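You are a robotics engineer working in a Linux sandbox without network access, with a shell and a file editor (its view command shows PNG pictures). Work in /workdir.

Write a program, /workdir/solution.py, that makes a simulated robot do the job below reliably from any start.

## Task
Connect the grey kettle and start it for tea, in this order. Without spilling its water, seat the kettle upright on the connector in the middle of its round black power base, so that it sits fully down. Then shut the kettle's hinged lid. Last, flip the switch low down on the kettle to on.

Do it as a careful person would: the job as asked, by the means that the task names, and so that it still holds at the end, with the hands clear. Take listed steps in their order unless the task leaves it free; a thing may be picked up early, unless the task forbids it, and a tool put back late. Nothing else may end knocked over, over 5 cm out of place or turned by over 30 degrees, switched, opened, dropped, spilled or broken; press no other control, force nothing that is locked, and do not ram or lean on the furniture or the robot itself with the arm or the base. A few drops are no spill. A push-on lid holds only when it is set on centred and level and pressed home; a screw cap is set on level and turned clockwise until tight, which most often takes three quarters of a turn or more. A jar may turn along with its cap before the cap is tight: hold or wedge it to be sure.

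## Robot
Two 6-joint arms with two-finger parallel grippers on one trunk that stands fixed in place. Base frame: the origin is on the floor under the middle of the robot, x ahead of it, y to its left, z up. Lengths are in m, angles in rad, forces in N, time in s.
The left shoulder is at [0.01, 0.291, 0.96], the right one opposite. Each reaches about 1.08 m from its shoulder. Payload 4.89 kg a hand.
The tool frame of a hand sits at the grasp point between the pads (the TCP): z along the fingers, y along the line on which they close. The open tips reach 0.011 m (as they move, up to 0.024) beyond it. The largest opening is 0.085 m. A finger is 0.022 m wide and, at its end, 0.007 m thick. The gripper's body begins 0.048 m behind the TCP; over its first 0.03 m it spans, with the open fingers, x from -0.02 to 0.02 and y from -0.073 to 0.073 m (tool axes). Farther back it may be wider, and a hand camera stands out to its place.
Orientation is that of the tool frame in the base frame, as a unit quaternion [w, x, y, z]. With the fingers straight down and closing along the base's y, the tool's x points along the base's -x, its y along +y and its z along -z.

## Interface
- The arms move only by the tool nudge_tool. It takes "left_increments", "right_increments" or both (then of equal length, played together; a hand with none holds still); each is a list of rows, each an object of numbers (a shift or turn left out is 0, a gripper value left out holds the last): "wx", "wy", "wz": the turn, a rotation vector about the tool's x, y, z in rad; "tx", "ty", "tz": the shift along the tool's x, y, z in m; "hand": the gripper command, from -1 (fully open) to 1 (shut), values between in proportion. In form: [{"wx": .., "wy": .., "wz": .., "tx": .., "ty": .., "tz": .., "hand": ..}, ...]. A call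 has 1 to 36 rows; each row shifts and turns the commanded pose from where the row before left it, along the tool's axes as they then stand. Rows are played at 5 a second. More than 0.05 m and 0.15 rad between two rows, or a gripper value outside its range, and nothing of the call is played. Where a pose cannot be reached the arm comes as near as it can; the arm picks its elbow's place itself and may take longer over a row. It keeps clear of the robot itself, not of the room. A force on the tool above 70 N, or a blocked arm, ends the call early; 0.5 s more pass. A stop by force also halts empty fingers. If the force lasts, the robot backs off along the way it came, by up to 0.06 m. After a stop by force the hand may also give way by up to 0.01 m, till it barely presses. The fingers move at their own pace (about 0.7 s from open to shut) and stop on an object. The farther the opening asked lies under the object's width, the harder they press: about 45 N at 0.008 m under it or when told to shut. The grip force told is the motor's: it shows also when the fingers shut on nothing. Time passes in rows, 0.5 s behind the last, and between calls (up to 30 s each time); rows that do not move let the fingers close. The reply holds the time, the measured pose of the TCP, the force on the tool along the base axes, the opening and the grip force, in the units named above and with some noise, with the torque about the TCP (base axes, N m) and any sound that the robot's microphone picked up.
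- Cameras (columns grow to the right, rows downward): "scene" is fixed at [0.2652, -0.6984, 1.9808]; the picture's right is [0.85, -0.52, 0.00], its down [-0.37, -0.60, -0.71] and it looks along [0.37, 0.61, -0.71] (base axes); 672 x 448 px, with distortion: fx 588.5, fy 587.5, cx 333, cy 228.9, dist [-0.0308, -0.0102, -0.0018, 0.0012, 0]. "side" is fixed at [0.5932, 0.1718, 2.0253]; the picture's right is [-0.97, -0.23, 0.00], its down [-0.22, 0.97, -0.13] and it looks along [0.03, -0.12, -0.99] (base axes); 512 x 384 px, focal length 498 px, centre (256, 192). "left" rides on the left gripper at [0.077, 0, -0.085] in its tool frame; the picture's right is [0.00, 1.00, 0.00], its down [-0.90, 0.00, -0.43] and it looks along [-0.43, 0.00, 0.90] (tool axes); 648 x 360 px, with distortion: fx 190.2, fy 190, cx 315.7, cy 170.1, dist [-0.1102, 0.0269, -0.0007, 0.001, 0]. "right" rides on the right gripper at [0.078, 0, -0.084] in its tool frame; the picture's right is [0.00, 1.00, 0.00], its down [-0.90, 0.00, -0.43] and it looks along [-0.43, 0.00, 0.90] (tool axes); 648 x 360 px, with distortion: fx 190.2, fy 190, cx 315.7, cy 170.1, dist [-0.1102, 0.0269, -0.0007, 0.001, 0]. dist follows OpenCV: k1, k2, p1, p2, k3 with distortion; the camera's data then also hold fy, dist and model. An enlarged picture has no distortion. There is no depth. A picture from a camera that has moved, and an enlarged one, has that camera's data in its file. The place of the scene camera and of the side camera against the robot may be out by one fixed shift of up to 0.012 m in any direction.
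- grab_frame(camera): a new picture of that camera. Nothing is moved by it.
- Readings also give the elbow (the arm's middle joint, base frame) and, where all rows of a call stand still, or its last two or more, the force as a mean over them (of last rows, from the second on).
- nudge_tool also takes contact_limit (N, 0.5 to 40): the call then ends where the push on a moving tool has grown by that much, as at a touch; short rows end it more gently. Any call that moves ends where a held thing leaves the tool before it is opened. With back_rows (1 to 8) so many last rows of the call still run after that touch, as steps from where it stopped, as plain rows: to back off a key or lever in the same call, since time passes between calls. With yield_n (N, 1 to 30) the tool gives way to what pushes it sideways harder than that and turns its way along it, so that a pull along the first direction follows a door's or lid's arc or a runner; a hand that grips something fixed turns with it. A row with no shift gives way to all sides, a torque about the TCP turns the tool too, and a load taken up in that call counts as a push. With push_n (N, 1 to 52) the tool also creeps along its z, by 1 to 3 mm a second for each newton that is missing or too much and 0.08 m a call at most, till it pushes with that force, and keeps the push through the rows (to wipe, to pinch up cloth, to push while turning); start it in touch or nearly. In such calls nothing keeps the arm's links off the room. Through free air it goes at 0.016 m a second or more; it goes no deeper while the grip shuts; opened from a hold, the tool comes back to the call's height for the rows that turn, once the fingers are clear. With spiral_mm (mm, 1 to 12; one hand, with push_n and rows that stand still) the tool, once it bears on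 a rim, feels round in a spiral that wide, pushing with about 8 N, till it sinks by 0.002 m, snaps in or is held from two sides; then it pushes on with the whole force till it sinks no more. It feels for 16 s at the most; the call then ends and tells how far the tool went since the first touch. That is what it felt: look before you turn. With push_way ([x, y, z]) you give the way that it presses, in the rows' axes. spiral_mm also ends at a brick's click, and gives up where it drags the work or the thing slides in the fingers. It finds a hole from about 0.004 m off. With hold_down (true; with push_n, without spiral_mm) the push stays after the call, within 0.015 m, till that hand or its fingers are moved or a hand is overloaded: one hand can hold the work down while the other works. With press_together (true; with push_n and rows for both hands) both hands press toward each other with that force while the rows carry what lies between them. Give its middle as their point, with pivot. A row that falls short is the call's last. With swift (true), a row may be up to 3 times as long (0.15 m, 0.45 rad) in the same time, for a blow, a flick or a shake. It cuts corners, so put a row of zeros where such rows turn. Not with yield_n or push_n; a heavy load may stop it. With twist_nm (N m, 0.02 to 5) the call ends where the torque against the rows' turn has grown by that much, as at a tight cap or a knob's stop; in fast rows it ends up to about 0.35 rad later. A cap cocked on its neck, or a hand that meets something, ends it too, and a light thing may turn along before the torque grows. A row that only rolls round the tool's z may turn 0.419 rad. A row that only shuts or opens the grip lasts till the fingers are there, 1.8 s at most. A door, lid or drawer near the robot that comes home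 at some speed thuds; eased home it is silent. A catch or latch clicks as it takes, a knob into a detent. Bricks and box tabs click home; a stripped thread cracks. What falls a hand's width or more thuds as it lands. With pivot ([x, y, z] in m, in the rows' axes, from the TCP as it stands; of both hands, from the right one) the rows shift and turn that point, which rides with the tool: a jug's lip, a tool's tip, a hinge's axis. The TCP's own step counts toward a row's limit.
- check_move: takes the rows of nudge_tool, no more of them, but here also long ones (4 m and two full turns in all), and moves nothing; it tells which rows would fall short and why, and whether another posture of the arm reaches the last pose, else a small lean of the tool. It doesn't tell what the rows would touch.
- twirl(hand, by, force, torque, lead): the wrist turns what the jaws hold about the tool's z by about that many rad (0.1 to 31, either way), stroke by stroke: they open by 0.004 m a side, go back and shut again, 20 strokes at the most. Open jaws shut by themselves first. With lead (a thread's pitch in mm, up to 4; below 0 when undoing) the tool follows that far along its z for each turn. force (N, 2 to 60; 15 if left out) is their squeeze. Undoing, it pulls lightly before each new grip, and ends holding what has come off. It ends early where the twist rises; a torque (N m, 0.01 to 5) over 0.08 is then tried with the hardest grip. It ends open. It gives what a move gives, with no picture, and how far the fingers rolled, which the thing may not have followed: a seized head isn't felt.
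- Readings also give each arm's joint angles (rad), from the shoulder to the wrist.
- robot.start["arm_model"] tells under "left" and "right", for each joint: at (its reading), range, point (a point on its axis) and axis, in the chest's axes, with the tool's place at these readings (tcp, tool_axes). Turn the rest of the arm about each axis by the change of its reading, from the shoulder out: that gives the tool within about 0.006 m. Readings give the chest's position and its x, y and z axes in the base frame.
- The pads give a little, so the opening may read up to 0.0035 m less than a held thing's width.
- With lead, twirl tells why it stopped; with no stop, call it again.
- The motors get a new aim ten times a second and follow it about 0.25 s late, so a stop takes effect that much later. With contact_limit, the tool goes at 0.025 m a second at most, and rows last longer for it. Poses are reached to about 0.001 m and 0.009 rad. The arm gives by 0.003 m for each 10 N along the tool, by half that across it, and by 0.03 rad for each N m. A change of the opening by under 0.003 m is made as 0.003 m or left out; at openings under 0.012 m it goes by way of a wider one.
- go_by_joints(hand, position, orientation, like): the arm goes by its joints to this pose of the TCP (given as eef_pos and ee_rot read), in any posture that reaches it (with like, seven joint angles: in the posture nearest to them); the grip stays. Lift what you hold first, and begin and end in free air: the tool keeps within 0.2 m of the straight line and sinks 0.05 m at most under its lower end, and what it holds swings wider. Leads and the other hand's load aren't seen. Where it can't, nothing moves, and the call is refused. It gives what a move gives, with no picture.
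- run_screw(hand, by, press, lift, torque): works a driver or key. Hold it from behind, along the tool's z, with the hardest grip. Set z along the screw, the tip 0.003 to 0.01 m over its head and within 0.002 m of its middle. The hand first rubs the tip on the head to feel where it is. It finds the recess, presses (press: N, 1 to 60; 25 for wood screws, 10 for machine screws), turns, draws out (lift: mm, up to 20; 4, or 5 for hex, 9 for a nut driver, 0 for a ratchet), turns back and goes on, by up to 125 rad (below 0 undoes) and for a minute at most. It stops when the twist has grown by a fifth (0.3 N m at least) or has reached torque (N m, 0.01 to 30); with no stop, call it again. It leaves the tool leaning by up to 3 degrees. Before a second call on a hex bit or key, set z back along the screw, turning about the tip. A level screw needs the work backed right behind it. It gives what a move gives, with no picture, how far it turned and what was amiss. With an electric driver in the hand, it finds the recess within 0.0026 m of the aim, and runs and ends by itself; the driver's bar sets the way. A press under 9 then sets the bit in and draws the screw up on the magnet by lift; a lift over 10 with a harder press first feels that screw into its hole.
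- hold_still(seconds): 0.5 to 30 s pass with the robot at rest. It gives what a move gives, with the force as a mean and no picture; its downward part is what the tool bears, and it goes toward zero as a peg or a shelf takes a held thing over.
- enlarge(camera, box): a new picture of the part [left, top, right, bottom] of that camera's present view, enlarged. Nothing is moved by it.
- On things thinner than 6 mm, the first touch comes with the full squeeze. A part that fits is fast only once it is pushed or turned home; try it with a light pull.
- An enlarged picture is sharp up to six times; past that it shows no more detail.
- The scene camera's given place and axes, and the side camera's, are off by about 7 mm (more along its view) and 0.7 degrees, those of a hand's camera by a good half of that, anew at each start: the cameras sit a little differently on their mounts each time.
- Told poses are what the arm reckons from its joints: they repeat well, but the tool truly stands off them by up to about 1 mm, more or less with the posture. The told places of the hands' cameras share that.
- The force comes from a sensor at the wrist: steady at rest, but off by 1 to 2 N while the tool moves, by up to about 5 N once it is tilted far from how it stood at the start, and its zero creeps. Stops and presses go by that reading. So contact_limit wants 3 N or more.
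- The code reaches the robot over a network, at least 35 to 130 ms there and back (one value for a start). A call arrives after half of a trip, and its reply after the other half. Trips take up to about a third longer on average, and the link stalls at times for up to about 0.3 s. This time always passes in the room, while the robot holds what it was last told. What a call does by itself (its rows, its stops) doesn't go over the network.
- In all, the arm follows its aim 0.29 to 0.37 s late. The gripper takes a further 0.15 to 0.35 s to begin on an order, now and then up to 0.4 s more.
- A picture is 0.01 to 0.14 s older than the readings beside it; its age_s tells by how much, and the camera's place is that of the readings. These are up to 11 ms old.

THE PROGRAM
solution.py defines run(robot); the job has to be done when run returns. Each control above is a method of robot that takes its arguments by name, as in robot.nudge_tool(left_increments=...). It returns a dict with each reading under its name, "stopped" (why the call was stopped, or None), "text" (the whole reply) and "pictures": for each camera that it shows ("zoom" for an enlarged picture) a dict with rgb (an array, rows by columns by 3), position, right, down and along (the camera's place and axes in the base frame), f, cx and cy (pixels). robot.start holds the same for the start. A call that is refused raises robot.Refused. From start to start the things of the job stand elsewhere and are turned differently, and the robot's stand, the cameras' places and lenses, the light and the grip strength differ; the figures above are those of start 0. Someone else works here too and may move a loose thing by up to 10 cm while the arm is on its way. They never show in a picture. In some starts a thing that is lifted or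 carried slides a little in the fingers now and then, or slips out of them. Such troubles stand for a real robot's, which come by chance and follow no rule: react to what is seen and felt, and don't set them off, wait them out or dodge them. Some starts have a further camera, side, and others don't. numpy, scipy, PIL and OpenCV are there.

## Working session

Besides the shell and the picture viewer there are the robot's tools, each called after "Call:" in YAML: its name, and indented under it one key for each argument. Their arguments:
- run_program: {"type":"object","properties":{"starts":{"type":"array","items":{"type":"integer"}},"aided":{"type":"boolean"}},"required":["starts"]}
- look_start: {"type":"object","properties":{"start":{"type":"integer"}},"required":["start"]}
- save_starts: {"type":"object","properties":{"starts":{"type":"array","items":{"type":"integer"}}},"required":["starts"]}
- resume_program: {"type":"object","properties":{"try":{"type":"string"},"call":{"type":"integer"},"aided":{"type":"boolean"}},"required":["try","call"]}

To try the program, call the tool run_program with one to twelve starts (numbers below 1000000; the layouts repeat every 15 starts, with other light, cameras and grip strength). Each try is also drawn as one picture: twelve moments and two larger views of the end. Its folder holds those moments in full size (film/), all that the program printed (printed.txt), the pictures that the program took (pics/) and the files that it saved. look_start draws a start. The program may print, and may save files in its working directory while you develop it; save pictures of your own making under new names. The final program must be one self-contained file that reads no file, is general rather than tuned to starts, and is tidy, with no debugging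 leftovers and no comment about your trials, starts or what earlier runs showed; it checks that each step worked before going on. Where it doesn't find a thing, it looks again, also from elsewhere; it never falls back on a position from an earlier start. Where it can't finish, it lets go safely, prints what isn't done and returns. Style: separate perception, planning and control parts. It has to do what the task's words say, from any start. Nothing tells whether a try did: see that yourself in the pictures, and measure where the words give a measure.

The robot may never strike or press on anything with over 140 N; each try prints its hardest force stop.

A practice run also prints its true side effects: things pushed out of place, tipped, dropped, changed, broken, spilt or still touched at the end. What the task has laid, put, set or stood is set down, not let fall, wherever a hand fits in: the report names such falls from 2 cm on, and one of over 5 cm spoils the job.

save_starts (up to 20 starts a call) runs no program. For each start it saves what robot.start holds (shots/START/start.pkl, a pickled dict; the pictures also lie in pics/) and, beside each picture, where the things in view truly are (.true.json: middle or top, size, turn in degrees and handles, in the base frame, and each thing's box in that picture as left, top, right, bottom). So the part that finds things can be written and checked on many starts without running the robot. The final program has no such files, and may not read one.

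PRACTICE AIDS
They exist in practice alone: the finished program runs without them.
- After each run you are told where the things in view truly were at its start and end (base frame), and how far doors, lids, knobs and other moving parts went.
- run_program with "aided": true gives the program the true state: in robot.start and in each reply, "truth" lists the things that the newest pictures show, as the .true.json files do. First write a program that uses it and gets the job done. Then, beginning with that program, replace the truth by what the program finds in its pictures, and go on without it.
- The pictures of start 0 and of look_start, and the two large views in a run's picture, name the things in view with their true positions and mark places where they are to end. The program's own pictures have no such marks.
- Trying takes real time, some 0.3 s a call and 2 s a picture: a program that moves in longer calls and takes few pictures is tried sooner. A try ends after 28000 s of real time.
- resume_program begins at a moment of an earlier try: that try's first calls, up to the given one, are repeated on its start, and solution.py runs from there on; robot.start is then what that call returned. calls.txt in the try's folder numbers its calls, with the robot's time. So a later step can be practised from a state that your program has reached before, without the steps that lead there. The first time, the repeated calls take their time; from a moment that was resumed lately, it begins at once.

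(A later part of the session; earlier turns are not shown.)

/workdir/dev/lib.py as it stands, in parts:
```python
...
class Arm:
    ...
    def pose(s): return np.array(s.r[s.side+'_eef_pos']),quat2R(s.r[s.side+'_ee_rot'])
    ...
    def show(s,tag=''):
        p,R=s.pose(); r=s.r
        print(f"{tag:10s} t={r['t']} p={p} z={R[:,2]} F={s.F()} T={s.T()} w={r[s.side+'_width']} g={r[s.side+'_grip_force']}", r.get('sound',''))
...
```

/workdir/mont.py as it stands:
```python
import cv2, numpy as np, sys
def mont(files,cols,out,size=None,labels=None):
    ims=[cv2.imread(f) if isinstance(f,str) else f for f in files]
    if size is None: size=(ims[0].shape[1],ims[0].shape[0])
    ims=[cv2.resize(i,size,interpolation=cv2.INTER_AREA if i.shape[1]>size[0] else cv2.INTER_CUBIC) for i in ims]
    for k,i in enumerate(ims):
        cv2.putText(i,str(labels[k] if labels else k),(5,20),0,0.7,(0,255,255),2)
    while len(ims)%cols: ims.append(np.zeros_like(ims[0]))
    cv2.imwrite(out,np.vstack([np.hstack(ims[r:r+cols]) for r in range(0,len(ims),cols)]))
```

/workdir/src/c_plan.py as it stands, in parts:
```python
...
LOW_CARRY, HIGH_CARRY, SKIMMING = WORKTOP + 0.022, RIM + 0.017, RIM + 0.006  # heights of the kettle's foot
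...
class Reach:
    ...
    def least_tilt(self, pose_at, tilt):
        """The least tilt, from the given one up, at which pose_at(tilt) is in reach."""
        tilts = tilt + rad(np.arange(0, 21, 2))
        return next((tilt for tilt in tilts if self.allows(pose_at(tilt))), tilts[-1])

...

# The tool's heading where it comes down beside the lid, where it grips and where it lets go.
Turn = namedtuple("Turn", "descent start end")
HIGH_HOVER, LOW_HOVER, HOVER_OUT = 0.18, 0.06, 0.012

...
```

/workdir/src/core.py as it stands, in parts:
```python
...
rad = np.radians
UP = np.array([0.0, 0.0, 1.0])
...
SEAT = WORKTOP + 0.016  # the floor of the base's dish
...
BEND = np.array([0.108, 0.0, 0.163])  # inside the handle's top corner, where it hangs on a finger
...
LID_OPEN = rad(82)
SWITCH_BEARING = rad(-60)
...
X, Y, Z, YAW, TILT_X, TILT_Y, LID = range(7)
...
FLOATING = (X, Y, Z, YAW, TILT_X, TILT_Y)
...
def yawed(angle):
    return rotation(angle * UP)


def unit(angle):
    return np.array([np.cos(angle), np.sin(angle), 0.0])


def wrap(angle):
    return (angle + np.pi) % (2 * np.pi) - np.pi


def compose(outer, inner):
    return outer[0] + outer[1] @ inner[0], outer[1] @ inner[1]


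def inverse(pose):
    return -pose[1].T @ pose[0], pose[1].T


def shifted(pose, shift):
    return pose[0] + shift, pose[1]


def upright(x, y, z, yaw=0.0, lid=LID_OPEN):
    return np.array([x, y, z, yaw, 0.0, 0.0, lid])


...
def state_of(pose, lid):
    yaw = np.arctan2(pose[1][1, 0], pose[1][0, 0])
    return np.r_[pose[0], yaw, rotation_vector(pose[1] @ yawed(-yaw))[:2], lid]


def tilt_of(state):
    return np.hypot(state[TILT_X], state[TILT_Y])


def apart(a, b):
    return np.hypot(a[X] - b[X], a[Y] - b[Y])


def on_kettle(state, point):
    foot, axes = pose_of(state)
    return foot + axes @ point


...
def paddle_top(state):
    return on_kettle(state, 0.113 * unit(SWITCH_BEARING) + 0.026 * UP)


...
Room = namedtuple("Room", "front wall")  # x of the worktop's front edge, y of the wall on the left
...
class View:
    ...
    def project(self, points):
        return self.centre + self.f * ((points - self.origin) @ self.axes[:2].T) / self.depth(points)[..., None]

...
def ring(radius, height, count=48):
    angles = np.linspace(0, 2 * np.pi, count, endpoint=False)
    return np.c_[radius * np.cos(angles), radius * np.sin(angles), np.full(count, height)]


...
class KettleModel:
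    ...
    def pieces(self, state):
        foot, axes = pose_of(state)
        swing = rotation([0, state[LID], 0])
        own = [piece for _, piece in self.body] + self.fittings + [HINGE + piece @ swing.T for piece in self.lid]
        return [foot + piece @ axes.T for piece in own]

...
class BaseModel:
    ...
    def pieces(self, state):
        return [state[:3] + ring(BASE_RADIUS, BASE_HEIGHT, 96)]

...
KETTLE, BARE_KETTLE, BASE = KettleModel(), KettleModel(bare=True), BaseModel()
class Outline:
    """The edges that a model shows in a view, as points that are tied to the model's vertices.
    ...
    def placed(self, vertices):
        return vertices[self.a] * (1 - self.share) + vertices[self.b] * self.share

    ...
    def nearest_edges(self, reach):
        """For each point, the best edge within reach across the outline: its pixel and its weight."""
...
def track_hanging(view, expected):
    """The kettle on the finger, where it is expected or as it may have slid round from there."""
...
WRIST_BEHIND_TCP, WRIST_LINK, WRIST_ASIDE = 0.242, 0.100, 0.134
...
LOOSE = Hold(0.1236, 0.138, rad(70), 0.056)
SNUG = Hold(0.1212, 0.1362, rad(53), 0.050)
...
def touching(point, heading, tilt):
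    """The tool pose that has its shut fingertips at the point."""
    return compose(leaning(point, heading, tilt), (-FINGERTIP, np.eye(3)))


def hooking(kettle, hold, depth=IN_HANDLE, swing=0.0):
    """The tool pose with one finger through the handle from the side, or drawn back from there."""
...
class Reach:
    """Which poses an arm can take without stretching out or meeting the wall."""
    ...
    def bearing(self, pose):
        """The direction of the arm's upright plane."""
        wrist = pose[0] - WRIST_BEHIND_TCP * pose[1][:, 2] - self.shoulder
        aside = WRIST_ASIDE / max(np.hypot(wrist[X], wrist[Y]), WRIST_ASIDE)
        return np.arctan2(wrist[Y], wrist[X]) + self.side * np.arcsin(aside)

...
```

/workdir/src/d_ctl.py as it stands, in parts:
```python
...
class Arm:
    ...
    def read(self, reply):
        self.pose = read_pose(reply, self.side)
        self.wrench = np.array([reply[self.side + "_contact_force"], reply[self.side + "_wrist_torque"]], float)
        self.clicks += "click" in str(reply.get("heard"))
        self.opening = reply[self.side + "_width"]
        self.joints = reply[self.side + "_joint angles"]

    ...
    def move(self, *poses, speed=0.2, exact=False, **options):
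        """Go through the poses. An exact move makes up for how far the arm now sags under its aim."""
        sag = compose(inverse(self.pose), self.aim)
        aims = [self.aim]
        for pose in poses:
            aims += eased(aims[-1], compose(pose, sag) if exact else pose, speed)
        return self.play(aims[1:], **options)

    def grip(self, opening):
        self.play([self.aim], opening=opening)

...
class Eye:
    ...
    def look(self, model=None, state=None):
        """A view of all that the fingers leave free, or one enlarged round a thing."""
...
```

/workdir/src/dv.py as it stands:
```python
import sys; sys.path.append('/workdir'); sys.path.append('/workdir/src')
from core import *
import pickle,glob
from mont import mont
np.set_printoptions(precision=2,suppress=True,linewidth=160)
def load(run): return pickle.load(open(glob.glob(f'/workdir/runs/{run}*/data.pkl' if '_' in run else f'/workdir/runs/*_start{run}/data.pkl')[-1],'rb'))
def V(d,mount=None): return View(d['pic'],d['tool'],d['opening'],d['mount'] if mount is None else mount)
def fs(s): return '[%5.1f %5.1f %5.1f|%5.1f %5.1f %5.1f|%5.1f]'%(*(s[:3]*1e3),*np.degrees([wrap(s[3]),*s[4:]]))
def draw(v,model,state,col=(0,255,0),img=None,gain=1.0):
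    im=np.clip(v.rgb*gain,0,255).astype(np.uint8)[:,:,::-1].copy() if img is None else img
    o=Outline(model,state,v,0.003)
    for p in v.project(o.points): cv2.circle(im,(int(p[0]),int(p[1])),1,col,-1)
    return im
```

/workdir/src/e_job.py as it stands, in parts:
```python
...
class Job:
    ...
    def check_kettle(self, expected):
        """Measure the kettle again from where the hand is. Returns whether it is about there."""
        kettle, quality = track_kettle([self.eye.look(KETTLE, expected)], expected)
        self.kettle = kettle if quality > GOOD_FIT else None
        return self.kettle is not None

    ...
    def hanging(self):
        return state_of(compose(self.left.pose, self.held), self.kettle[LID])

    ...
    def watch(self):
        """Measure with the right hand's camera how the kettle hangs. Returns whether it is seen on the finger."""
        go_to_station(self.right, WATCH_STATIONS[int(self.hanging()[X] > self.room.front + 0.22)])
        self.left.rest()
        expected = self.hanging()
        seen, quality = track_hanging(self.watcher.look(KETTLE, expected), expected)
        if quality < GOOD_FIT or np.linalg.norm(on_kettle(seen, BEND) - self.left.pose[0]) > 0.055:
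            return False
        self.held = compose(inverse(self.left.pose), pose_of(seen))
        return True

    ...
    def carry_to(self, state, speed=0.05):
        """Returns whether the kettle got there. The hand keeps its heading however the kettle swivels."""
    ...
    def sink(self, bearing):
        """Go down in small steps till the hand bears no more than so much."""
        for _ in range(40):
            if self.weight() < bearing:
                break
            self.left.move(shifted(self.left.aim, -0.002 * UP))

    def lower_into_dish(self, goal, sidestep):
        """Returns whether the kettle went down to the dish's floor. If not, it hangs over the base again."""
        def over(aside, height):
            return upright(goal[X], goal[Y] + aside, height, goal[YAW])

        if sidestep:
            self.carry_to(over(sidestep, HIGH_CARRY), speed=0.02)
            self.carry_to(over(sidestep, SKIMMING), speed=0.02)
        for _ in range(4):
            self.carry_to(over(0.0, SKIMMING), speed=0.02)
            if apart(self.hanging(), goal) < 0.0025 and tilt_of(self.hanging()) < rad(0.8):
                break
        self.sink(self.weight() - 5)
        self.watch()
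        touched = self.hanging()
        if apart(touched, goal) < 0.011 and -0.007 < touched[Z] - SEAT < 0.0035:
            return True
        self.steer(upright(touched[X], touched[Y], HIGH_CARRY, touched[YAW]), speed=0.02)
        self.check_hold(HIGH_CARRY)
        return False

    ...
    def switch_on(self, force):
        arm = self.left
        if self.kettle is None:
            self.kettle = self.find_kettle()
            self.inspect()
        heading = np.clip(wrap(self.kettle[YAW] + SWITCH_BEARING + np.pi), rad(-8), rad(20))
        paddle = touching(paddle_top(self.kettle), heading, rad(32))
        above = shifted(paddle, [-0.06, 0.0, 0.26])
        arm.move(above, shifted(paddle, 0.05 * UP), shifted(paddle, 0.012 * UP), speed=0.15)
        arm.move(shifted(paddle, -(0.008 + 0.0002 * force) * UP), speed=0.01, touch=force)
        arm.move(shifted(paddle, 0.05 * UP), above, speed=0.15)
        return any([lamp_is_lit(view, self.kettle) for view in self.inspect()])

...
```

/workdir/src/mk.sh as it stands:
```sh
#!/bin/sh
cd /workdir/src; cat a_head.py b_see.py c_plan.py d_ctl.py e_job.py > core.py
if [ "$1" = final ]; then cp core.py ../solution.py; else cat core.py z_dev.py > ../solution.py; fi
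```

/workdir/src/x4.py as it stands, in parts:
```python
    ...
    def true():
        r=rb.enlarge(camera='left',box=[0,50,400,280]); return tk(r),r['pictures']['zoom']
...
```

Call:
run_program:
  starts: [157,152,161]
  aided: true

```text
start 157: the program ran to its end; ended at 380 s after 235 calls; force stops 0; side effects: none; picture: runs/028_start157/film.png
truly, at the start (base frame, m): kettle middle [0.475, 0.04, 0.998], turned -86.0 degrees; kettle base middle [0.95, 0.255, 0.911], turned 96.0 degrees; kettle lid middle [0.477, 0.018, 1.156], turned to 82.0 degrees (shut 0.0, open 82.0); kettle switch middle [0.38, 0.009, 0.922], turned to 0.0 degrees (shut 0.0, open 14.0)
truly, at the end (base frame, m): kettle middle [0.936, 0.229, 1.014], turned -124.0 degrees; kettle base middle [0.958, 0.258, 0.911], turned 90.0 degrees; kettle lid middle [0.953, 0.252, 1.115], turned to -0.0 degrees (shut 0.0, open 82.0); kettle switch middle [0.843, 0.263, 0.938], turned to 0.0 degrees (shut 0.0, open 14.0)
truly, parts that move: kettle lid turns from 0 (shut) to 82 (open) degrees: 82 at the start, -0 to 82 on the way, -0 at the end; kettle switch turns from 0 (shut) to 14 (open) degrees: 0 at the start, 0 to 5 on the way, 0 at the end; toaster lever slides from 0 (shut) to 76 (open) mm: -0 at the start, -0 to -0 on the way, -0 at the end; sandwich press switch turns from -7 (shut) to 7 (open) degrees: -7 at the start, -7 to -7 on the way, -7 at the end; sandwich press lid turns from 0 (shut) to 100 (open) degrees: -0 at the start, -0 to -0 on the way, -0 at the end; kitchen scale tare button slides from 0 (shut) to 2 (open) mm: -0 at the start, -0 to -0 on the way, -0 at the end; top drawer slides from 0 (shut) to 475 (open) mm: 0 at the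 start, 0 to 0 on the way, 0 at the end; toaster browning dial turns from 0 (shut) to 250 (open) degrees: 100 at the start, 100 to 100 on the way, 100 at the end
Not done: switch the kettle on

start 152: the program ran to its end; ended at 297 s after 157 calls; force stops 0; side effects: none; picture: runs/028_start152/film.png
truly, at the start (base frame, m): kettle middle [0.579, 0.177, 0.998], turned -19.0 degrees; kettle base middle [0.925, 0.19, 0.911], turned 64.0 degrees; kettle lid middle [0.599, 0.17, 1.156], turned to 82.0 degrees (shut 0.0, open 82.0); kettle switch middle [0.569, 0.078, 0.922], turned to 0.0 degrees (shut 0.0, open 14.0)
truly, at the end (base frame, m): kettle middle [0.9, 0.173, 1.014], turned -144.0 degrees; kettle base middle [0.926, 0.19, 0.911], turned 64.0 degrees; kettle lid middle [0.924, 0.189, 1.115], turned to -0.0 degrees (shut 0.0, open 82.0); kettle switch middle [0.826, 0.237, 0.929], turned to 14.0 degrees (shut 0.0, open 14.0)
truly, parts that move: kettle lid turns from 0 (shut) to 82 (open) degrees: 82 at the start, -0 to 82 on the way, -0 at the end; kettle switch turns from 0 (shut) to 14 (open) degrees: 0 at the start, 0 to 14 on the way, 14 at the end; toaster lever slides from 0 (shut) to 76 (open) mm: -0 at the start, -0 to -0 on the way, -0 at the end; sandwich press lid turns from 0 (shut) to 100 (open) degrees: -0 at the start, -0 to -0 on the way, -0 at the end; sandwich press switch turns from -7 (shut) to 7 (open) degrees: -7 at the start, -7 to -7 on the way, -7 at the end; toaster browning dial turns from 0 (shut) to 250 (open) degrees: 100 at the start, 100 to 100 on the way, 100 at the end; toaster cancel button slides from 0 (shut) to 2 (open) mm: -0 at the start, -0 to -0 on the way, -0 at the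 end
The kettle is seated, shut and on.

start 161: the program ran to its end; ended at 268 s after 154 calls; force stops 0; side effects: none; picture: runs/028_start161/film.png
truly, at the start (base frame, m): kettle middle [0.484, 0.008, 0.998], turned 179.0 degrees; kettle base middle [0.74, 0.217, 0.911], turned -94.0 degrees; kettle lid middle [0.462, 0.007, 1.156], turned to 82.0 degrees (shut 0.0, open 82.0); kettle switch middle [0.462, 0.105, 0.922], turned to 0.0 degrees (shut 0.0, open 14.0)
truly, at the end (base frame, m): kettle middle [0.718, 0.196, 1.014], turned -135.0 degrees; kettle base middle [0.74, 0.217, 0.911], turned -94.0 degrees; kettle lid middle [0.739, 0.216, 1.115], turned to -0.0 degrees (shut 0.0, open 82.0); kettle switch middle [0.634, 0.248, 0.929], turned to 14.0 degrees (shut 0.0, open 14.0)
truly, parts that move: kettle lid turns from 0 (shut) to 82 (open) degrees: 82 at the start, -0 to 82 on the way, -0 at the end; kettle switch turns from 0 (shut) to 14 (open) degrees: 0 at the start, 0 to 14 on the way, 14 at the end; toaster lever slides from 0 (shut) to 76 (open) mm: -0 at the start, -0 to -0 on the way, -0 at the end; sandwich press switch turns from -7 (shut) to 7 (open) degrees: -7 at the start, -7 to -7 on the way, -7 at the end; sandwich press lid turns from 0 (shut) to 100 (open) degrees: -0 at the start, -0 to -0 on the way, -0 at the end; top drawer slides from 0 (shut) to 475 (open) mm: 0 at the start, 0 to 0 on the way, 0 at the end; toaster browning dial turns from 0 (shut) to 250 (open) degrees: 100 at the start, 100 to 100 on the way, 100 at the end; kitchen scale tare button slides from 0 (shut) to 2 (open) mm: -0 at the start, -0 to -0 on the way, -0 at the end
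The kettle is seated, shut and on.
```

```bash
cd /workdir; sed -n '/hook/,$p' runs/028_start157/log.txt | sed 's/track_hanging/TH/; s/|82.0\]/]/' | cut -c1-190
```

```text
 86.9 hook
100.8    track_kettle [482.8 71.0 900.0|-119.2 0.0 0.0] q0.78 err[2.0 -1.6 -0.1|-1.2 -0.1 0.0|0.2] #14
119.0    TH [482.6 69.0 922.1|-117.2 -1.5 0.6] q0.83 err[1.1 -0.2 1.4|0.5 0.0 -0.5|0.1] #15 blind[-2.5 0.9 -0.3|-0.5 -0.2 -0.1|0.1] w13.0 F[  0.2  -0.6 -14.4] tw-0.0 o51.2
122.6    TH [481.9 71.9 921.2|-117.6 -0.3 -0.0] q0.85 err[0.3 0.1 1.5|0.8 0.1 -0.4|0.1] #16 blind[0.7 0.4 1.8|0.7 0.2 -0.5|0.1] w13.1 F[  0.5  -0.1 -13.8] tw1.0 o51.2
129.2    TH [480.5 163.7 923.3|-109.8 -0.1 0.0] q0.82 err[0.4 -0.3 1.7|0.7 0.1 -0.4|0.1] #17 blind[0.4 -0.1 1.1|0.6 0.1 -0.5|0.1] w13.1 F[ 1.1  0.2 -7.9] tw1.1 o51.2
135.9    TH [481.0 256.5 919.3|-103.5 -0.4 0.1] q0.87 err[0.1 2.3 -1.3|0.2 -0.3 -0.3|0.1] #18 blind[0.1 0.0 2.3|0.8 0.3 -0.2|0.1] w13.1 F[ 1.9  0.3 -8. ] tw1.1 o50.8
145.3    TH [598.4 257.1 933.7|-118.9 2.8 -1.0] q0.81 err[-0.1 -0.9 3.5|-0.1 0.4 -0.2|0.2] #19 blind[1.4 1.9 -1.5|0.0 -0.5 -0.1|0.2] w12.8 F[ -0.2  -0.  -14.1] tw0.6 o50.8
149.1    TH [599.5 257.1 922.1|-118.8 0.1 -0.3] q0.82 err[0.6 -0.3 3.3|0.0 0.2 -0.4|0.2] #20 blind[0.7 -0.3 3.5|-0.2 0.3 -0.5|0.2] w13.3 F[  0.1  -0.5 -14.2] tw0.5 o50.8
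156.6    TH [711.6 255.0 936.0|-123.1 0.0 0.6] q0.75 err[-1.9 -0.6 3.5|0.4 0.3 -0.0|0.2] #21 blind[0.1 -0.5 3.5|0.4 0.3 -0.5|0.2] w13.1 F[ -0.6  -0.9 -14. ] tw0.7 o50.8
164.5    TH [832.1 254.4 939.5|-123.7 -0.0 -0.1] q0.75 err[-1.8 -1.2 2.2|-0.5 -0.1 0.2|0.2] #22 blind[-1.5 -1.4 3.1|-0.4 -0.0 0.1|0.2] w13.0 F[ -1.   -0.9 -13.8] tw0.6 o50.8
172.3    TH [947.4 255.2 939.9|-123.6 0.1 0.4] q0.73 err[-1.5 -1.4 3.0|-0.9 -0.0 -0.0|0.2] #23 blind[-0.2 -1.4 3.0|-0.8 0.0 -0.3|0.2] w13.1 F[ -2.5  -1.  -13.2] tw0.5 o50.8
172.3 lower_into_dish
176.4    TH [950.9 254.7 932.1|-123.9 0.5 -0.8] q0.75 err[-2.3 -1.7 2.8|-0.8 -0.0 0.3|0.2] #24 blind[-2.7 -2.1 1.3|-0.7 -0.4 0.5|0.2] w8.6 F[ -1.4  -1.4 -10.3] tw0.5 o50.8
180.2    TH [947.3 254.5 937.5|-123.3 -0.4 0.9] q0.73 err[-2.3 -2.7 2.6|-0.8 -0.4 0.2|0.2] #25 blind[-0.2 -2.8 3.5|-1.3 -0.2 -0.3|0.2] w12.0 F[ -1.5  -0.8 -13. ] tw0.3 o50.5
183.4    stop: stopped in row 4 (left hand): the held thing left the tool; the commanded pose is now the measured o F [-2.3, 2.2, -2.5]
185.6    TH [950.2 252.0 926.0|-124.1 -0.2 0.1] q0.74 err[-1.6 -1.3 2.5|-0.6 -0.1 0.1|0.3] #26 blind[-6.8 -4.6 -2.4|0.3 -1.8 1.2|0.3] w8.8 F[ -0.8  -1.2 -11.4] tw0.7 o45.5
186.7    stop: stopped in row 1 (left hand): the held thing left the tool; the commanded pose is now the measured o F [-2.0, 2.5, -7.4]
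188.9    TH [950.3 251.8 925.2|-124.0 0.0 -0.2] q0.74 err[-1.7 -1.9 2.8|-0.8 -0.1 0.2|0.2] #27 blind[-1.7 -0.5 5.3|-0.8 0.1 0.1|0.2] w1.8 F[-1.1 -1.3 -6.4] tw-0.1 o50.2
194.2    TH [948.0 252.8 928.1|-124.3 -0.6 0.3] q0.72 err[-1.9 -1.8 3.3|-0.3 -0.2 -0.1|0.2] #28 blind[-1.6 -0.6 4.1|-0.1 0.2 -0.2|0.2] w8.5 F[ -1.1  -1.3 -10.6] tw-0.2 o50.2
198.1    TH [943.1 253.2 933.7|-123.1 -0.5 1.0] q0.73 err[-2.5 -1.4 2.6|-0.6 -0.1 0.2|0.2] #29 blind[1.8 -2.8 3.5|-1.8 -0.2 -0.6|0.2] w11.7 F[ -0.8  -1.  -13.4] tw-0.3 o50.5
202.0    TH [947.6 255.7 929.4|-123.0 0.3 0.4] q0.73 err[-1.5 -1.8 2.7|-0.8 -0.1 0.2|0.2] #30 blind[-0.3 -2.9 3.0|-1.4 -0.2 -0.1|0.2] w10.8 F[ -1.1  -1.8 -12.5] tw0.8 o50.5
210.7    TH [950.0 256.7 924.1|-123.9 1.3 -0.4] q0.73 err[-3.2 -1.9 2.6|-0.5 -0.2 0.3|0.2] #31 blind[-4.1 -0.5 2.0|0.2 -0.1 0.5|0.2] w4.5 F[-1.8 -2.7 -4.9] tw1.4 o50.5
215.2    TH [946.5 256.3 934.9|-122.5 -1.0 1.1] q0.74 err[-1.2 -1.9 2.9|-0.8 -0.2 0.0|0.2] #32 blind[1.6 -4.1 4.0|-2.1 -0.3 -0.4|0.2] w12.4 F[ -1.1  -0.3 -13.8] tw0.6 o50.5
219.0    TH [942.2 257.0 939.3|-121.8 0.0 0.8] q0.74 err[-3.8 -2.4 2.3|-0.7 -0.2 0.6|0.2] #33 blind[-0.1 -2.5 2.4|-1.1 -0.2 -0.2|0.2] w13.0 F[  0.   -1.  -13.4] tw2.0 o50.8
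219.0 lower_into_dish
224.6    TH [949.7 218.6 939.3|-121.8 -0.5 -0.2] q0.72 err[-2.8 -1.7 2.5|-0.7 -0.2 0.3|0.2] #34 blind[-4.4 -1.0 2.5|-0.2 -0.0 0.6|0.2] w13.4 F[ -1.   0. -14.] tw2.4 o50.8
228.6    TH [950.1 217.5 928.6|-122.9 -0.2 0.0] q0.74 err[-1.9 -2.4 2.4|-1.1 -0.3 0.2|0.2] #35 blind[-3.5 -1.6 2.8|-0.6 -0.0 0.4|0.2] w13.3 F[ -0.4  -0.3 -13.9] tw2.0 o50.8
233.8    TH [951.8 253.1 929.3|-122.9 -0.1 -0.8] q0.75 err[-1.3 -1.3 3.1|-0.4 0.0 -0.1|0.2] #36 blind[-4.4 -0.4 2.9|0.1 0.1 0.5|0.2] w14.2 F[ -0.6  -1.7 -13.7] tw1.5 o50.8
237.4    TH [950.4 252.9 929.1|-123.8 -0.1 -0.4] q0.74 err[-1.8 -1.6 3.0|-0.5 -0.1 0.0|0.2] #37 blind[-3.6 0.1 2.8|0.3 0.2 0.4|0.2] w14.3 F[ -1.   -1.4 -14. ] tw1.0 o50.8
252.1    TH [946.7 250.4 917.3|-125.6 -0.9 1.9] q0.72 err[-8.1 -4.6 1.4|-0.8 -0.8 1.8|0.2] #38 blind[-3.4 3.0 2.9|0.9 2.0 -1.3|0.2] w4.1 F[-0.9 -1.4 -0.2] tw0.2 o50.8
253.5    stop: stopped in row 3 (left hand): the held thing left the tool; the commanded pose is now the measured o F [-1.2, 3.4, -0.4]
255.7    TH [944.2 249.4 916.7|-125.0 -1.2 2.6] q0.71 err[-10.7 -6.7 0.5|-1.2 -1.3 2.8|0.0] #39 blind[-7.3 -4.1 -0.9|-1.8 -1.0 2.1|0.0] w-0.0 F[-0.7 -0.6 -0.5] tw-1.5 o59.7
255.7 let_go
272.3    left at [954.9 255.1 916.1|-124.0 -0.0 -0.1|81.8]
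272.3 inspect
286.5    track_kettle [954.1 255.1 916.6|-124.8 0.0 0.5|82.6] q0.75 err[-0.8 -0.0 0.5|-0.8 0.1 0.6|0.8] #41
286.5 shut_lid
298.6 inspect
305.0    track_kettle [954.9 254.8 916.8|-124.7 -0.2 -0.2|2.6] q0.75 err[-0.0 -0.3 0.7|-0.7 -0.2 -0.1|-0.3] #43
313.7    stop: stopped in row 20 (left hand): the force on the tool changed by as much as was asked; the commanded  F [1.7, 1.3, 3.0]
313.7    text: heard: click
315.4 inspect
322.0    track_kettle [954.5 254.6 916.3|-124.7 -0.2 -0.3|0.4] q0.78 err[0.9 -0.3 0.4|-0.7 -0.2 -0.4|0.4] #45
322.0 switch_on
334.7 inspect
340.9    track_kettle [954.5 254.5 916.2|-124.6 -0.2 -0.3|0.4] q0.80 err[0.9 -0.4 0.3|-0.6 -0.2 -0.4|0.4] #47
340.9    lamp_is_lit False
340.9    lamp_is_lit False
340.9 switch_on
351.0    stop: stopped in row 2 (left hand): the arm was blocked (forearm on something outside); the commanded pose F [-0.4, 0.3, 2.3]
351.0 inspect
354.4    text: heard: click
358.6    track_kettle [954.5 254.6 916.5|-124.6 -0.2 -0.2|0.1] q0.78 err[0.9 -0.4 0.6|-0.6 -0.2 -0.4|0.1] #49
358.6    lamp_is_lit False
358.6    lamp_is_lit False
358.6 switch_on
366.3    stop: stopped in row 9 (left hand): the arm was blocked; the commanded pose is now the measured one F [0.8, 0.0, 0.6]
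369.8 inspect
376.3    track_kettle [954.2 254.5 916.6|-124.6 -0.2 -0.3|0.0] q0.78 err[0.6 -0.4 0.8|-0.7 -0.2 -0.5|0.0] #51
376.3    lamp_is_lit False
376.3    lamp_is_lit False
376.3 clear_hands
```

```bash
cd /workdir/src; cat > t_v.py <<'E'
from dv import *
import sys
r=sys.argv[1]; D=load(r); idx=[int(a) for a in sys.argv[2:]]
ims=[]
for i in idx:
    d=D[i]; v=V(d); im=np.clip((v.rgb/255.)**0.7*255,0,255).astype(np.uint8)[:,:,::-1].copy()
    if d['truth'] is not None and 'n' not in sys.argv[0][-4:]: draw(v,KETTLE,d['truth'],img=im)
    c=np.zeros((480,640,3),np.uint8); s=min(480/im.shape[0],640/im.shape[1]); im=cv2.resize(im,None,fx=s,fy=s)[:480,:640]; c[:im.shape[0],:im.shape[1]]=im
    ims.append(c)
mont(ims,2 if len(ims)<5 else 3,'/workdir/view/show.png',labels=idx,size=(640,480) if len(ims)<5 else (480,360))
E
python - <<'E'
from dv import *
print([(i,d['tag']) for i,d in enumerate(load('028_start157'))][-14:])
E
```

```text
[(38, 'watch'), (39, 'watch'), (40, 'inspect'), (41, 'inspect'), (42, 'inspect'), (43, 'inspect'), (44, 'inspect'), (45, 'inspect'), (46, 'inspect'), (47, 'inspect'), (48, 'inspect'), (49, 'inspect'), (50, 'inspect'), (51, 'inspect')]
```

```bash
cd /workdir; ls runs/028_start157 runs/028_start157/film; tail -42 runs/028_start157/calls.txt | cut -c1-220
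```

```text
runs/028_start157:
calls.txt
data.pkl
film
film.png
log.txt
pics
printed.txt
solution.py

runs/028_start157/film:
00_0s.png
01_23s.png
02_40s.png
03_68s.png
04_95s.png
05_115s.png
06_143s.png
07_172s.png
08_215s.png
09_270s.png
10_318s.png
11_380s.png
194 302.0 s hold_still
195 302.1 s enlarge
196 304.0 s nudge_tool
197 305.0 s hold_still
198 305.1 s enlarge
199 309.1 s nudge_tool
200 313.7 s nudge_tool
201 315.4 s nudge_tool
202 317.9 s nudge_tool
203 318.9 s hold_still
204 319.0 s enlarge
205 320.9 s nudge_tool
206 322.0 s hold_still
207 322.1 s enlarge
208 327.5 s nudge_tool
209 331.0 s nudge_tool
210 334.7 s nudge_tool
211 336.7 s nudge_tool
212 337.8 s hold_still
213 337.9 s enlarge
214 339.8 s nudge_tool
215 340.9 s hold_still
216 341.0 s enlarge
217 346.4 s nudge_tool
218 350.0 s nudge_tool
219 351.0 s nudge_tool
220 354.4 s nudge_tool
221 355.5 s hold_still
222 355.6 s enlarge
223 357.5 s nudge_tool
224 358.6 s hold_still
225 358.7 s enlarge
226 364.1 s nudge_tool
227 366.3 s nudge_tool
228 369.8 s nudge_tool
229 371.9 s nudge_tool
230 373.0 s hold_still
231 373.1 s enlarge
232 375.1 s nudge_tool
233 376.3 s hold_still
234 376.4 s enlarge
235 379.9 s nudge_tool
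```

View /workdir/runs/028_start157/film.png

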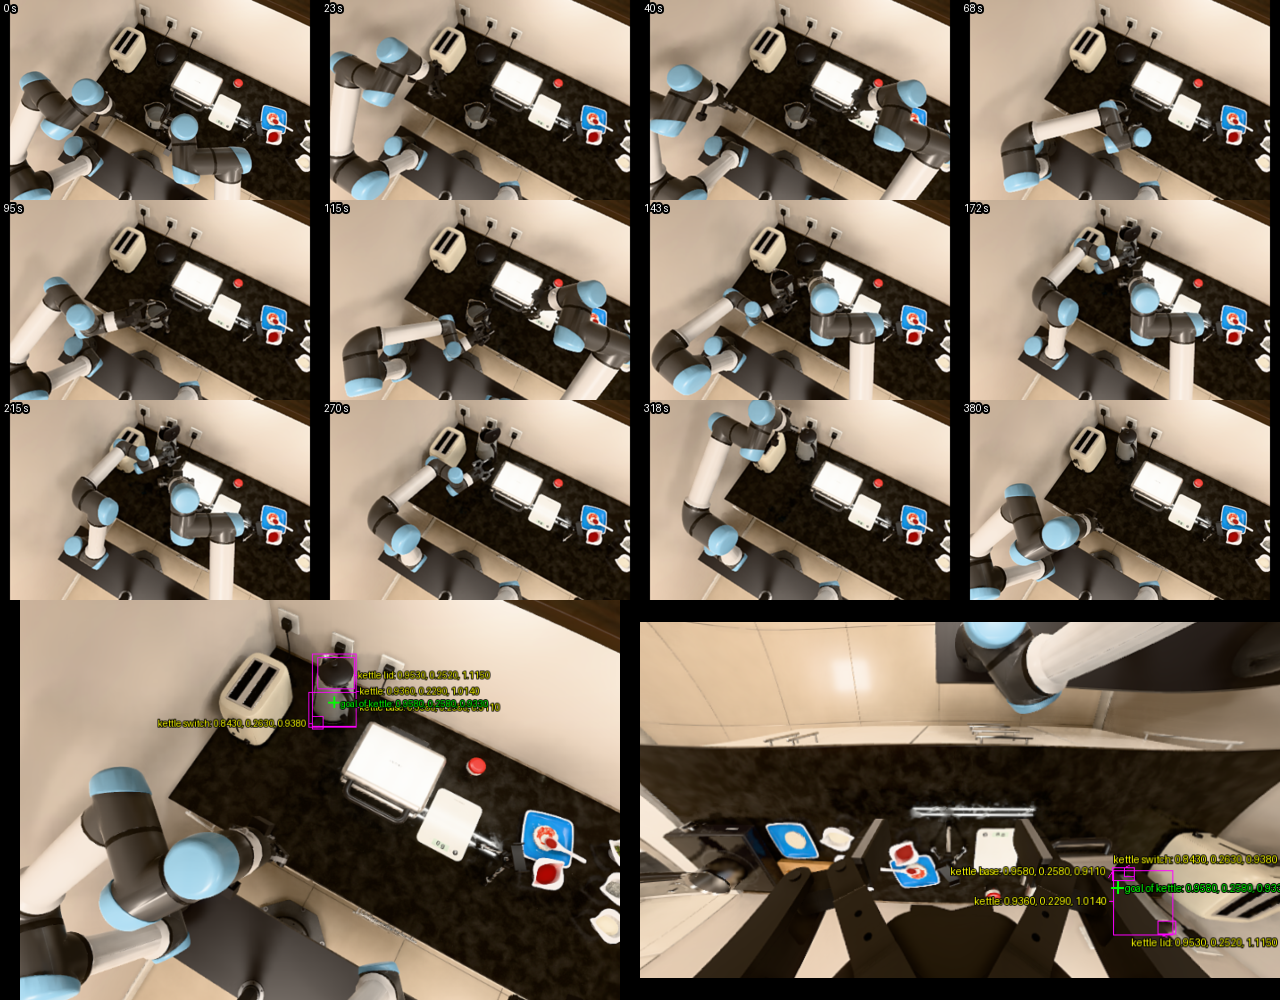

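```bash
cd /workdir/src; cat > t_fa.py <<'E'
from dv import *
import json
def fe(pose,flipped,sh):
    R=Reach(sh,Room(0.34,0.592)); b=R.bearing(pose); n=unit(b+np.pi/2)
    link=np.cross(pose[1][:,2],n)*(1 if flipped else -1); w=pose[0]-WRIST_BEHIND_TCP*pose[1][:,2]
    return w, w+WRIST_LINK*link/np.linalg.norm(link)+WRIST_ASIDE*n
S=pickle.load(open('/workdir/shots/7/start.pkl','rb'))
sh=np.array(S['chest position'])+np.array(S['arm_model']['left']['point'][0]); print(sh)
np.set_printoptions(precision=3)
k=upright(0.9545,0.2546,SEAT,rad(-124.6))
for h,t in((-4.6,32),(20,32),(20,22),(30,20),(0,15),(30,15)):
    print(h,t,*fe(touching(paddle_top(k)-0.002*UP,rad(h),rad(t)),False,sh))
print('carry',*fe(hooking(k,SNUG),True,sh),*fe(hooking(k,LOOSE),True,sh))
for s in range(15):
    T={}
    for f in glob.glob(f'/workdir/shots/{s}/**/*.true.json',recursive=True):
        J=json.load(open(f)); J=J if isinstance(J,list) else J.get('things',J)
        T.update({t['name']:t for t in J})
    t=T.get('toaster'); print(s,T.get('kettle base',{}).get('centre'),t and {k:t[k] for k in t if k in('centre','size','yaw','top')})
E
python t_fa.py; python t_v.py 028_start157 23 37 38 39
```

```text
[0.06 0.42 0.96]
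-4.6 32 [0.711 0.274 1.171] [0.629 0.41  1.118]
20 32 [0.718 0.219 1.171] [0.645 0.361 1.122]
20 22 [0.758 0.233 1.19 ] [0.674 0.374 1.156]
30 20 [0.772 0.223 1.193] [0.688 0.365 1.165]
0 15 [0.784 0.264 1.199] [0.691 0.401 1.173]
30 15 [0.792 0.235 1.199] [0.704 0.375 1.178]
carry [0.697 0.285 1.076] [0.71  0.419 1.175] [0.696 0.283 1.078] [0.709 0.417 1.177]
0 [0.974, 0.189, 0.911] None
1 [0.987, 0.232, 0.911] None
2 [0.925, 0.19, 0.911] None
3 [0.769, 0.212, 0.911] None
4 [0.935, 0.232, 0.911] None
5 [0.87, 0.305, 0.911] None
6 [0.867, 0.251, 0.911] None
7 [0.95, 0.255, 0.911] None
8 [1.004, 0.243, 0.911] None
9 [0.84, 0.261, 0.911] None
10 [0.969, 0.219, 0.911] None
11 [0.74, 0.217, 0.911] None
12 [1.05, 0.24, 0.911] None
13 [0.925, 0.19, 0.911] None
14 [0.91, 0.262, 0.911] None
```

View /workdir/view/show.png

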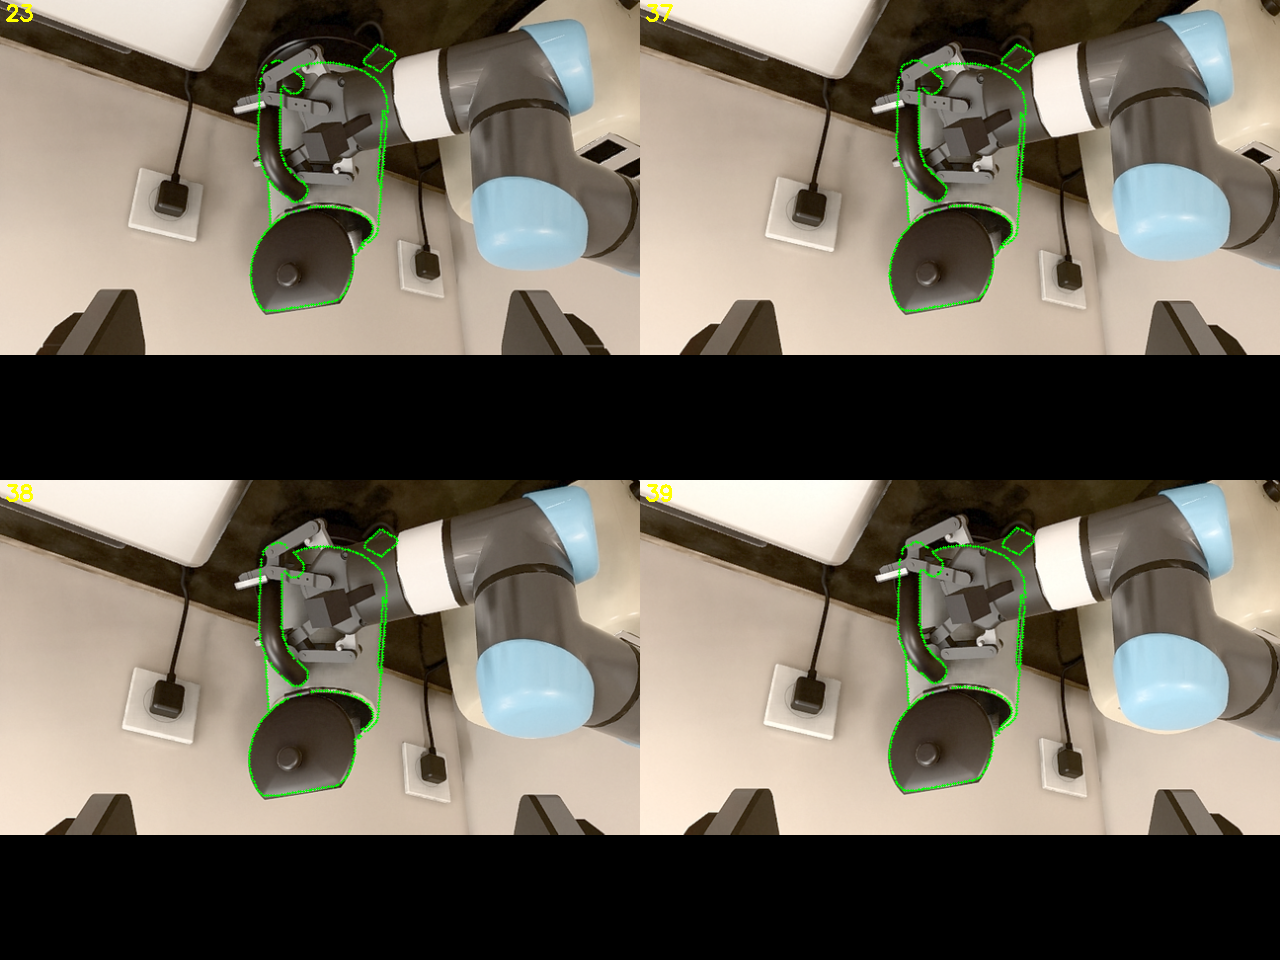

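```bash
cd /workdir/src; cat > t_w.py <<'E'
from dv import *
import sys, core
NOM=inverse(hooking(upright(0,0,0),SNUG))
def hide(view,tool):
    mask=np.zeros(view.grey.shape,np.uint8)
    def box(*sp): return np.array(list(itertools.product(*sp)))
    parts=[box((-0.02,0.02),(-0.068,0.068),(-0.075,-0.025)), np.vstack([ring(0.046,-0.06,12),ring(0.046,-0.29,12)]), box((0.02,0.1),(-0.02,0.02),(-0.125,-0.075))]
    parts+=[box((-0.012,0.012),s*np.array([0.023,0.04]),(-0.03,0.02)) for s in(-1,1)]
    for p in parts: cv2.fillConvexPoly(mask,cv2.convexHull(view.project(tool[0]+p@tool[1].T).astype(np.int32)),1)
    view.fingers|=mask>0
def fit2(model,state,free,views,prior,reaches=(0.010,0.006,0.004,0.0025)):
    state, free = np.array(state, float), list(free)
    def misses(values):
        state[free] = values
        vertices = np.vstack(model.pieces(state))
        return np.concatenate([((o.view.project(o.placed(vertices)) - pixels) * o.normals).sum(axis=1) / o.scale for o, (pixels, _) in zip(outlines, edges)])
    for reach in reaches:
        outlines = [o for o in (Outline(model, state, view, 0.003) for view in views) if len(o.points) > 40]
        edges = [o.nearest_edges(reach) for o in outlines]
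        weight, start = np.concatenate([w for _, w in edges]), state[free]
        best = least_squares(lambda values: np.r_[weight * misses(values), 0.003 * (values - start), prior(state)] / 0.001, start, loss="cauchy", f_scale=250 * reach, x_scale=0.01, max_nfev=10).x
        left_over = misses(best)
    return state, float(np.mean((np.abs(left_over) < 0.0015) & (weight > 0.1)))
if __name__=='__main__':
  rng=np.random.default_rng(0)
  for r in sys.argv[1:]:
    D=[d for d in load(r) if d['tag']=='watch']; res={}
    B=np.array([ (on_kettle(d['truth'],BEND)-on_kettle(state_of(compose(d['left'],NOM),0),BEND))@yawed(d['truth'][YAW]) for d in D])*1e3
    print(r,'bend-nominal',B.mean(0),B.std(0),B.min(0),B.max(0))
    for d in D:
        nb=on_kettle(state_of(compose(d['left'],NOM),0),BEND); e0=d['truth']+np.r_[rng.normal(0,0.002,3),rng.normal(0,0.015,3),0]; e0[LID]=LID_OPEN
        for name,m,n in (('plain',0,0),('mask',1,0),('m+a30',1,30),('m+a100',1,100)):
            v=V(d)
            if m: hide(v,d['left'])
            ray=nb-v.origin; ray/=np.linalg.norm(ray)
            k,q=fit2(KETTLE,e0,FLOATING,[v],lambda s:np.full(n,0.3*(on_kettle(s,BEND)-nb)@ray))
            res.setdefault((name,d['tool'][0][1]>-0.05),[]).append(np.r_[(k-d['truth'])[:3]*1e3,np.degrees(wrap((k-d['truth'])[3:6])),q])
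    for key in sorted(res,key=lambda k:k[1]):
        e=np.array(res[key]); print('  %-7s'%key[0],'lane' if key[1] else 'front',len(e),'mean',e.mean(0).round(1)[:6],'max',np.abs(e).max(0).round(1)[:6],'q %.2f..%.2f'%(e[:,6].min(),e[:,6].max()))
E
python t_w.py 028_start157 028_start152 028_start161; for s in 152 161; do sed -n '/lower_into/,/left at/p' ../runs/028_start$s/log.txt | sed 's/track_hanging/TH/; s/|82.0\]/]/' | cut -c1-190; done
```

```text
028_start157 bend-nominal [0.42 4.77 0.19] [0.97 0.72 1.55] [-3.37  3.65 -1.  ] [1.46 7.06 5.9 ]
  plain   front 4 mean [ 0.5  0.5  0.9  0.5 -0.  -0.4] max [1.  2.3 1.7 0.7 0.3 0.5] q 0.82..0.87
  mask    front 4 mean [ 0.4  0.7  0.3  0.8 -0.1 -0.4] max [1.  2.3 1.5 1.1 0.3 0.5] q 0.89..0.94
  m+a30   front 4 mean [ 0.5  1.3 -1.   0.7 -0.1 -0.5] max [1.  1.5 1.7 1.  0.3 0.6] q 0.87..0.94
  m+a100  front 4 mean [ 0.5  1.5 -1.3  0.8 -0.2 -0.5] max [1.  1.5 1.9 1.1 0.3 0.6] q 0.86..0.94
  plain   lane 21 mean [-2.1 -1.7  2.8 -0.6 -0.1  0.2] max [8.5 4.8 3.6 1.1 0.9 2. ] q 0.71..0.83
  mask    lane 21 mean [-4.7 -3.3  2.4 -0.5 -0.5  0.8] max [7.9 5.2 3.6 1.  0.9 1.8] q 0.82..0.93
  m+a30   lane 21 mean [-2.8 -1.8  1.  -0.5 -0.4  0.8] max [6.7 3.8 2.6 0.9 1.  2.5] q 0.86..0.93
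  m+a100  lane 21 mean [-2.7 -1.6  0.3 -0.5 -0.5  1. ] max [6.6 3.5 2.4 1.  1.1 2.8] q 0.84..0.95
028_start152 bend-nominal [0.86 4.93 0.65] [0.33 0.76 1.82] [ 0.51  4.14 -0.42] [1.39 6.85 6.05]
  plain   front 3 mean [ 0.9 -0.6  3.9  0.2  0.4  0.1] max [1.5 1.3 4.6 0.3 0.4 0.3] q 0.87..0.89
  mask    front 3 mean [ 0.8 -0.7  3.9  0.2  0.3  0.1] max [1.3 1.1 4.2 0.3 0.5 0.3] q 0.94..0.97
  m+a30   front 3 mean [ 1.3  0.7  1.8  0.1  0.1 -0. ] max [1.8 1.  2.4 0.1 0.3 0.3] q 0.91..0.94
  m+a100  front 3 mean [ 1.6  1.7  0.3 -0.1 -0.2 -0.2] max [2.  2.1 0.8 0.1 0.3 0.4] q 0.87..0.93
  plain   lane 8 mean [-0.2 -1.   1.4 -0.1  0.4 -0.3] max [3.3 1.5 4.6 0.4 0.7 0.9] q 0.71..0.85
  mask    lane 8 mean [-2.2 -1.8  3.   0.1  0.4 -0.4] max [10.   4.2 18.4  1.5  1.7  3.8] q 0.69..0.94
  m+a30   lane 8 mean [ 0.5 -0.7  0.  -0.1  0.3 -0.1] max [1.1 1.5 1.1 0.5 0.5 0.8] q 0.89..0.95
  m+a100  lane 8 mean [ 1.2 -0.5 -0.2 -0.1  0.3 -0.2] max [4.3 1.1 1.2 0.5 0.5 0.8] q 0.87..0.95
028_start161 bend-nominal [-0.28  4.11  1.34] [0.57 0.26 2.2 ] [-1.44  3.48 -0.16] [0.29 4.42 5.98]
  plain   front 5 mean [ 1.3  0.6  1.1  0.4 -0.1 -0.3] max [1.8 1.1 1.5 0.7 0.4 0.5] q 0.85..0.87
  mask    front 5 mean [ 1.1  0.7  1.1  0.6  0.2 -0.1] max [1.4 2.1 1.6 1.  1.7 0.3] q 0.69..0.91
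  m+a30   front 5 mean [ 1.1  1.3 -0.3  0.5  0.1 -0.2] max [1.5 2.8 1.4 0.8 1.5 0.4] q 0.77..0.88
  m+a100  front 5 mean [ 1.3  1.7 -1.2  0.3  0.  -0.4] max [1.7 2.8 1.6 0.8 1.5 0.7] q 0.77..0.88
  plain   lane 6 mean [ 0.6 -1.   2.9  0.2  0.1 -0.1] max [1.1 1.8 3.1 0.4 0.3 0.2] q 0.82..0.86
  mask    lane 6 mean [-0.  -1.2  3.2  0.4  0.1 -0. ] max [0.5 2.  3.4 0.7 0.3 0.1] q 0.92..0.96
  m+a30   lane 6 mean [ 1.3 -0.5  0.8  0.3 -0.1 -0. ] max [2.6 1.8 2.8 0.6 0.2 0.2] q 0.89..0.94
  m+a100  lane 6 mean [ 2.2  0.  -0.9  0.2 -0.2 -0. ] max [3.2 0.8 2.6 0.4 0.3 0.2] q 0.88..0.94
177.0 lower_into_dish
181.3    TH [926.8 189.6 929.4|-144.3 -0.1 -0.5] q0.78 err[-0.1 -1.0 1.1|-0.4 0.4 0.1|0.2] #23 blind[-0.7 0.4 1.1|-0.1 0.7 0.3|0.2] w13.3 F[ -1.2  -2.9 -12.2] tw1.1 o50.8
194.1    stop: stopped in row 3 (left hand): the held thing left the tool; the commanded pose is now the measured o F [-4.6, -2.2, -9.8]
196.3    TH [926.0 190.8 917.3|-144.7 0.4 0.1] q0.77 err[0.6 -0.9 1.5|-0.1 0.3 -0.1|0.1] #24 blind[-2.4 -2.4 -2.0|0.2 -0.7 0.2|0.1] w4.7 F[-2.6 -2.9  1.7] tw0.7 o48.7
201.2    stop: stopped in row 3 (left hand): the held thing left the tool; the commanded pose is now the measured o F [-3.7, -1.1, -0.4]
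203.6    TH [926.3 191.1 917.4|-144.8 0.4 0.1] q0.78 err[-0.4 -0.8 1.2|-0.3 0.3 0.2|0.2] #25 blind[0.7 0.1 -2.0|-0.1 0.4 -0.3|0.2] w0.4 F[-0.7 -1.9  1.8] tw0.3 o50.8
203.6 let_go
220.7    left at [926.7 191.8 916.2|-144.5 0.1 -0.1|81.8]
162.7 lower_into_dish
166.9    TH [740.6 216.0 928.6|-136.1 -0.0 -0.0] q0.83 err[0.3 -0.3 3.0|0.4 0.3 -0.1|0.2] #23 blind[0.0 -0.6 2.4|0.3 0.1 0.0|0.2] w13.0 F[ -0.3  -1.  -11.6] tw1.1 o50.8
177.9    stop: stopped in row 3 (left hand): the held thing left the tool; the commanded pose is now the measured o F [-5.3, -1.7, -1.0]
180.0    TH [740.8 218.5 918.6|-136.2 0.2 0.0] q0.84 err[0.5 -0.6 2.7|0.3 0.2 -0.1|0.1] #24 blind[0.2 -2.1 -1.9|0.4 -0.1 -0.5|0.1] w-0.2 F[-0.3 -1.3  2.1] tw1.2 o49.7
182.2    TH [740.7 218.4 918.7|-136.2 0.2 0.0] q0.84 err[0.4 -0.7 2.9|0.3 0.2 -0.1|0.1] #25 blind[0.5 -0.6 2.7|0.3 0.2 -0.1|0.1] w-0.1 F[-0.4 -1.1  1.9] tw1.1 o49.7
182.2 let_go
198.6    left at [740.4 218.7 916.0|-135.5 0.1 0.1|81.9]
```

```bash
cd /workdir/src; cat > ed.py <<'E'
def sub(fn,old,new):
    s=open(fn).read(); assert s.count(old)==1,(fn,old,s.count(old))
    open(fn,'w').write(s.replace(old,new))
def between(fn,a,b,new):
    s=open(fn).read(); i=s.index(a); j=s.index(b,i); open(fn,'w').write(s[:i]+new+s[j:])
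E
python - <<'E'
from ed import *
between('e_job.py','''        if sidestep:
''','''        self.sink(self.weight() - 5)''','''        height = SKIMMING if sidestep else HIGH_CARRY
        if sidestep:
            self.carry_to(over(sidestep, HIGH_CARRY), speed=0.02)
            self.carry_to(over(sidestep, SKIMMING), speed=0.02)
        for _ in range(3):
            if apart(self.hanging(), goal) > 0.003 or tilt_of(self.hanging()) > rad(1):
                self.carry_to(over(0.0, height), speed=0.02)
''')
sub('e_job.py','-0.002 * UP))\n\n    def lower','-0.0025 * UP))\n\n    def lower')
between('e_job.py','''        heading = np.clip(wrap(self.kettle[YAW] + SWITCH''','''        return any([lamp''','''        above, paddle = self.reach.switching(self.kettle)
        if arm.move(above, shifted(paddle, 0.05 * UP), shifted(paddle, 0.012 * UP), speed=0.15):
            arm.move(shifted(paddle, -(0.008 + 0.0002 * force) * UP), speed=0.01, touch=force)
        arm.withdraw(shifted(paddle, 0.05 * UP), above)
''')
sub('c_plan.py','''

# The tool's heading where it comes down''','''
    def switching(self, kettle):
        """The poses over and at the switch: steep and from the right, so that the forearm clears the toaster."""
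        heading = max(wrap(kettle[YAW] + SWITCH_BEARING + np.pi) + rad(20), rad(-8))
        above = paddle_top(kettle) + [-0.06, 0.0, 0.18]
        tilt = self.least_tilt(lambda tilt: touching(above, heading, tilt), rad(20))
        return touching(above, heading, tilt), touching(paddle_top(kettle), heading, tilt)


# The tool's heading where it comes down''')
sub('d_ctl.py','''    def grip(self, opening):''','''    def withdraw(self, *poses):
        """Leave by way of the poses, going on after a stop."""
        for pose in poses:
            any(self.move(pose, speed=0.12) for _ in range(3))

    def grip(self, opening):''')
sub('e_job.py','''        seen, quality = track_hanging(self''','''        self.eye.look(KETTLE, expected)
        seen, quality = track_hanging(self''')
E
./mk.sh
```

```text
(no output)
```

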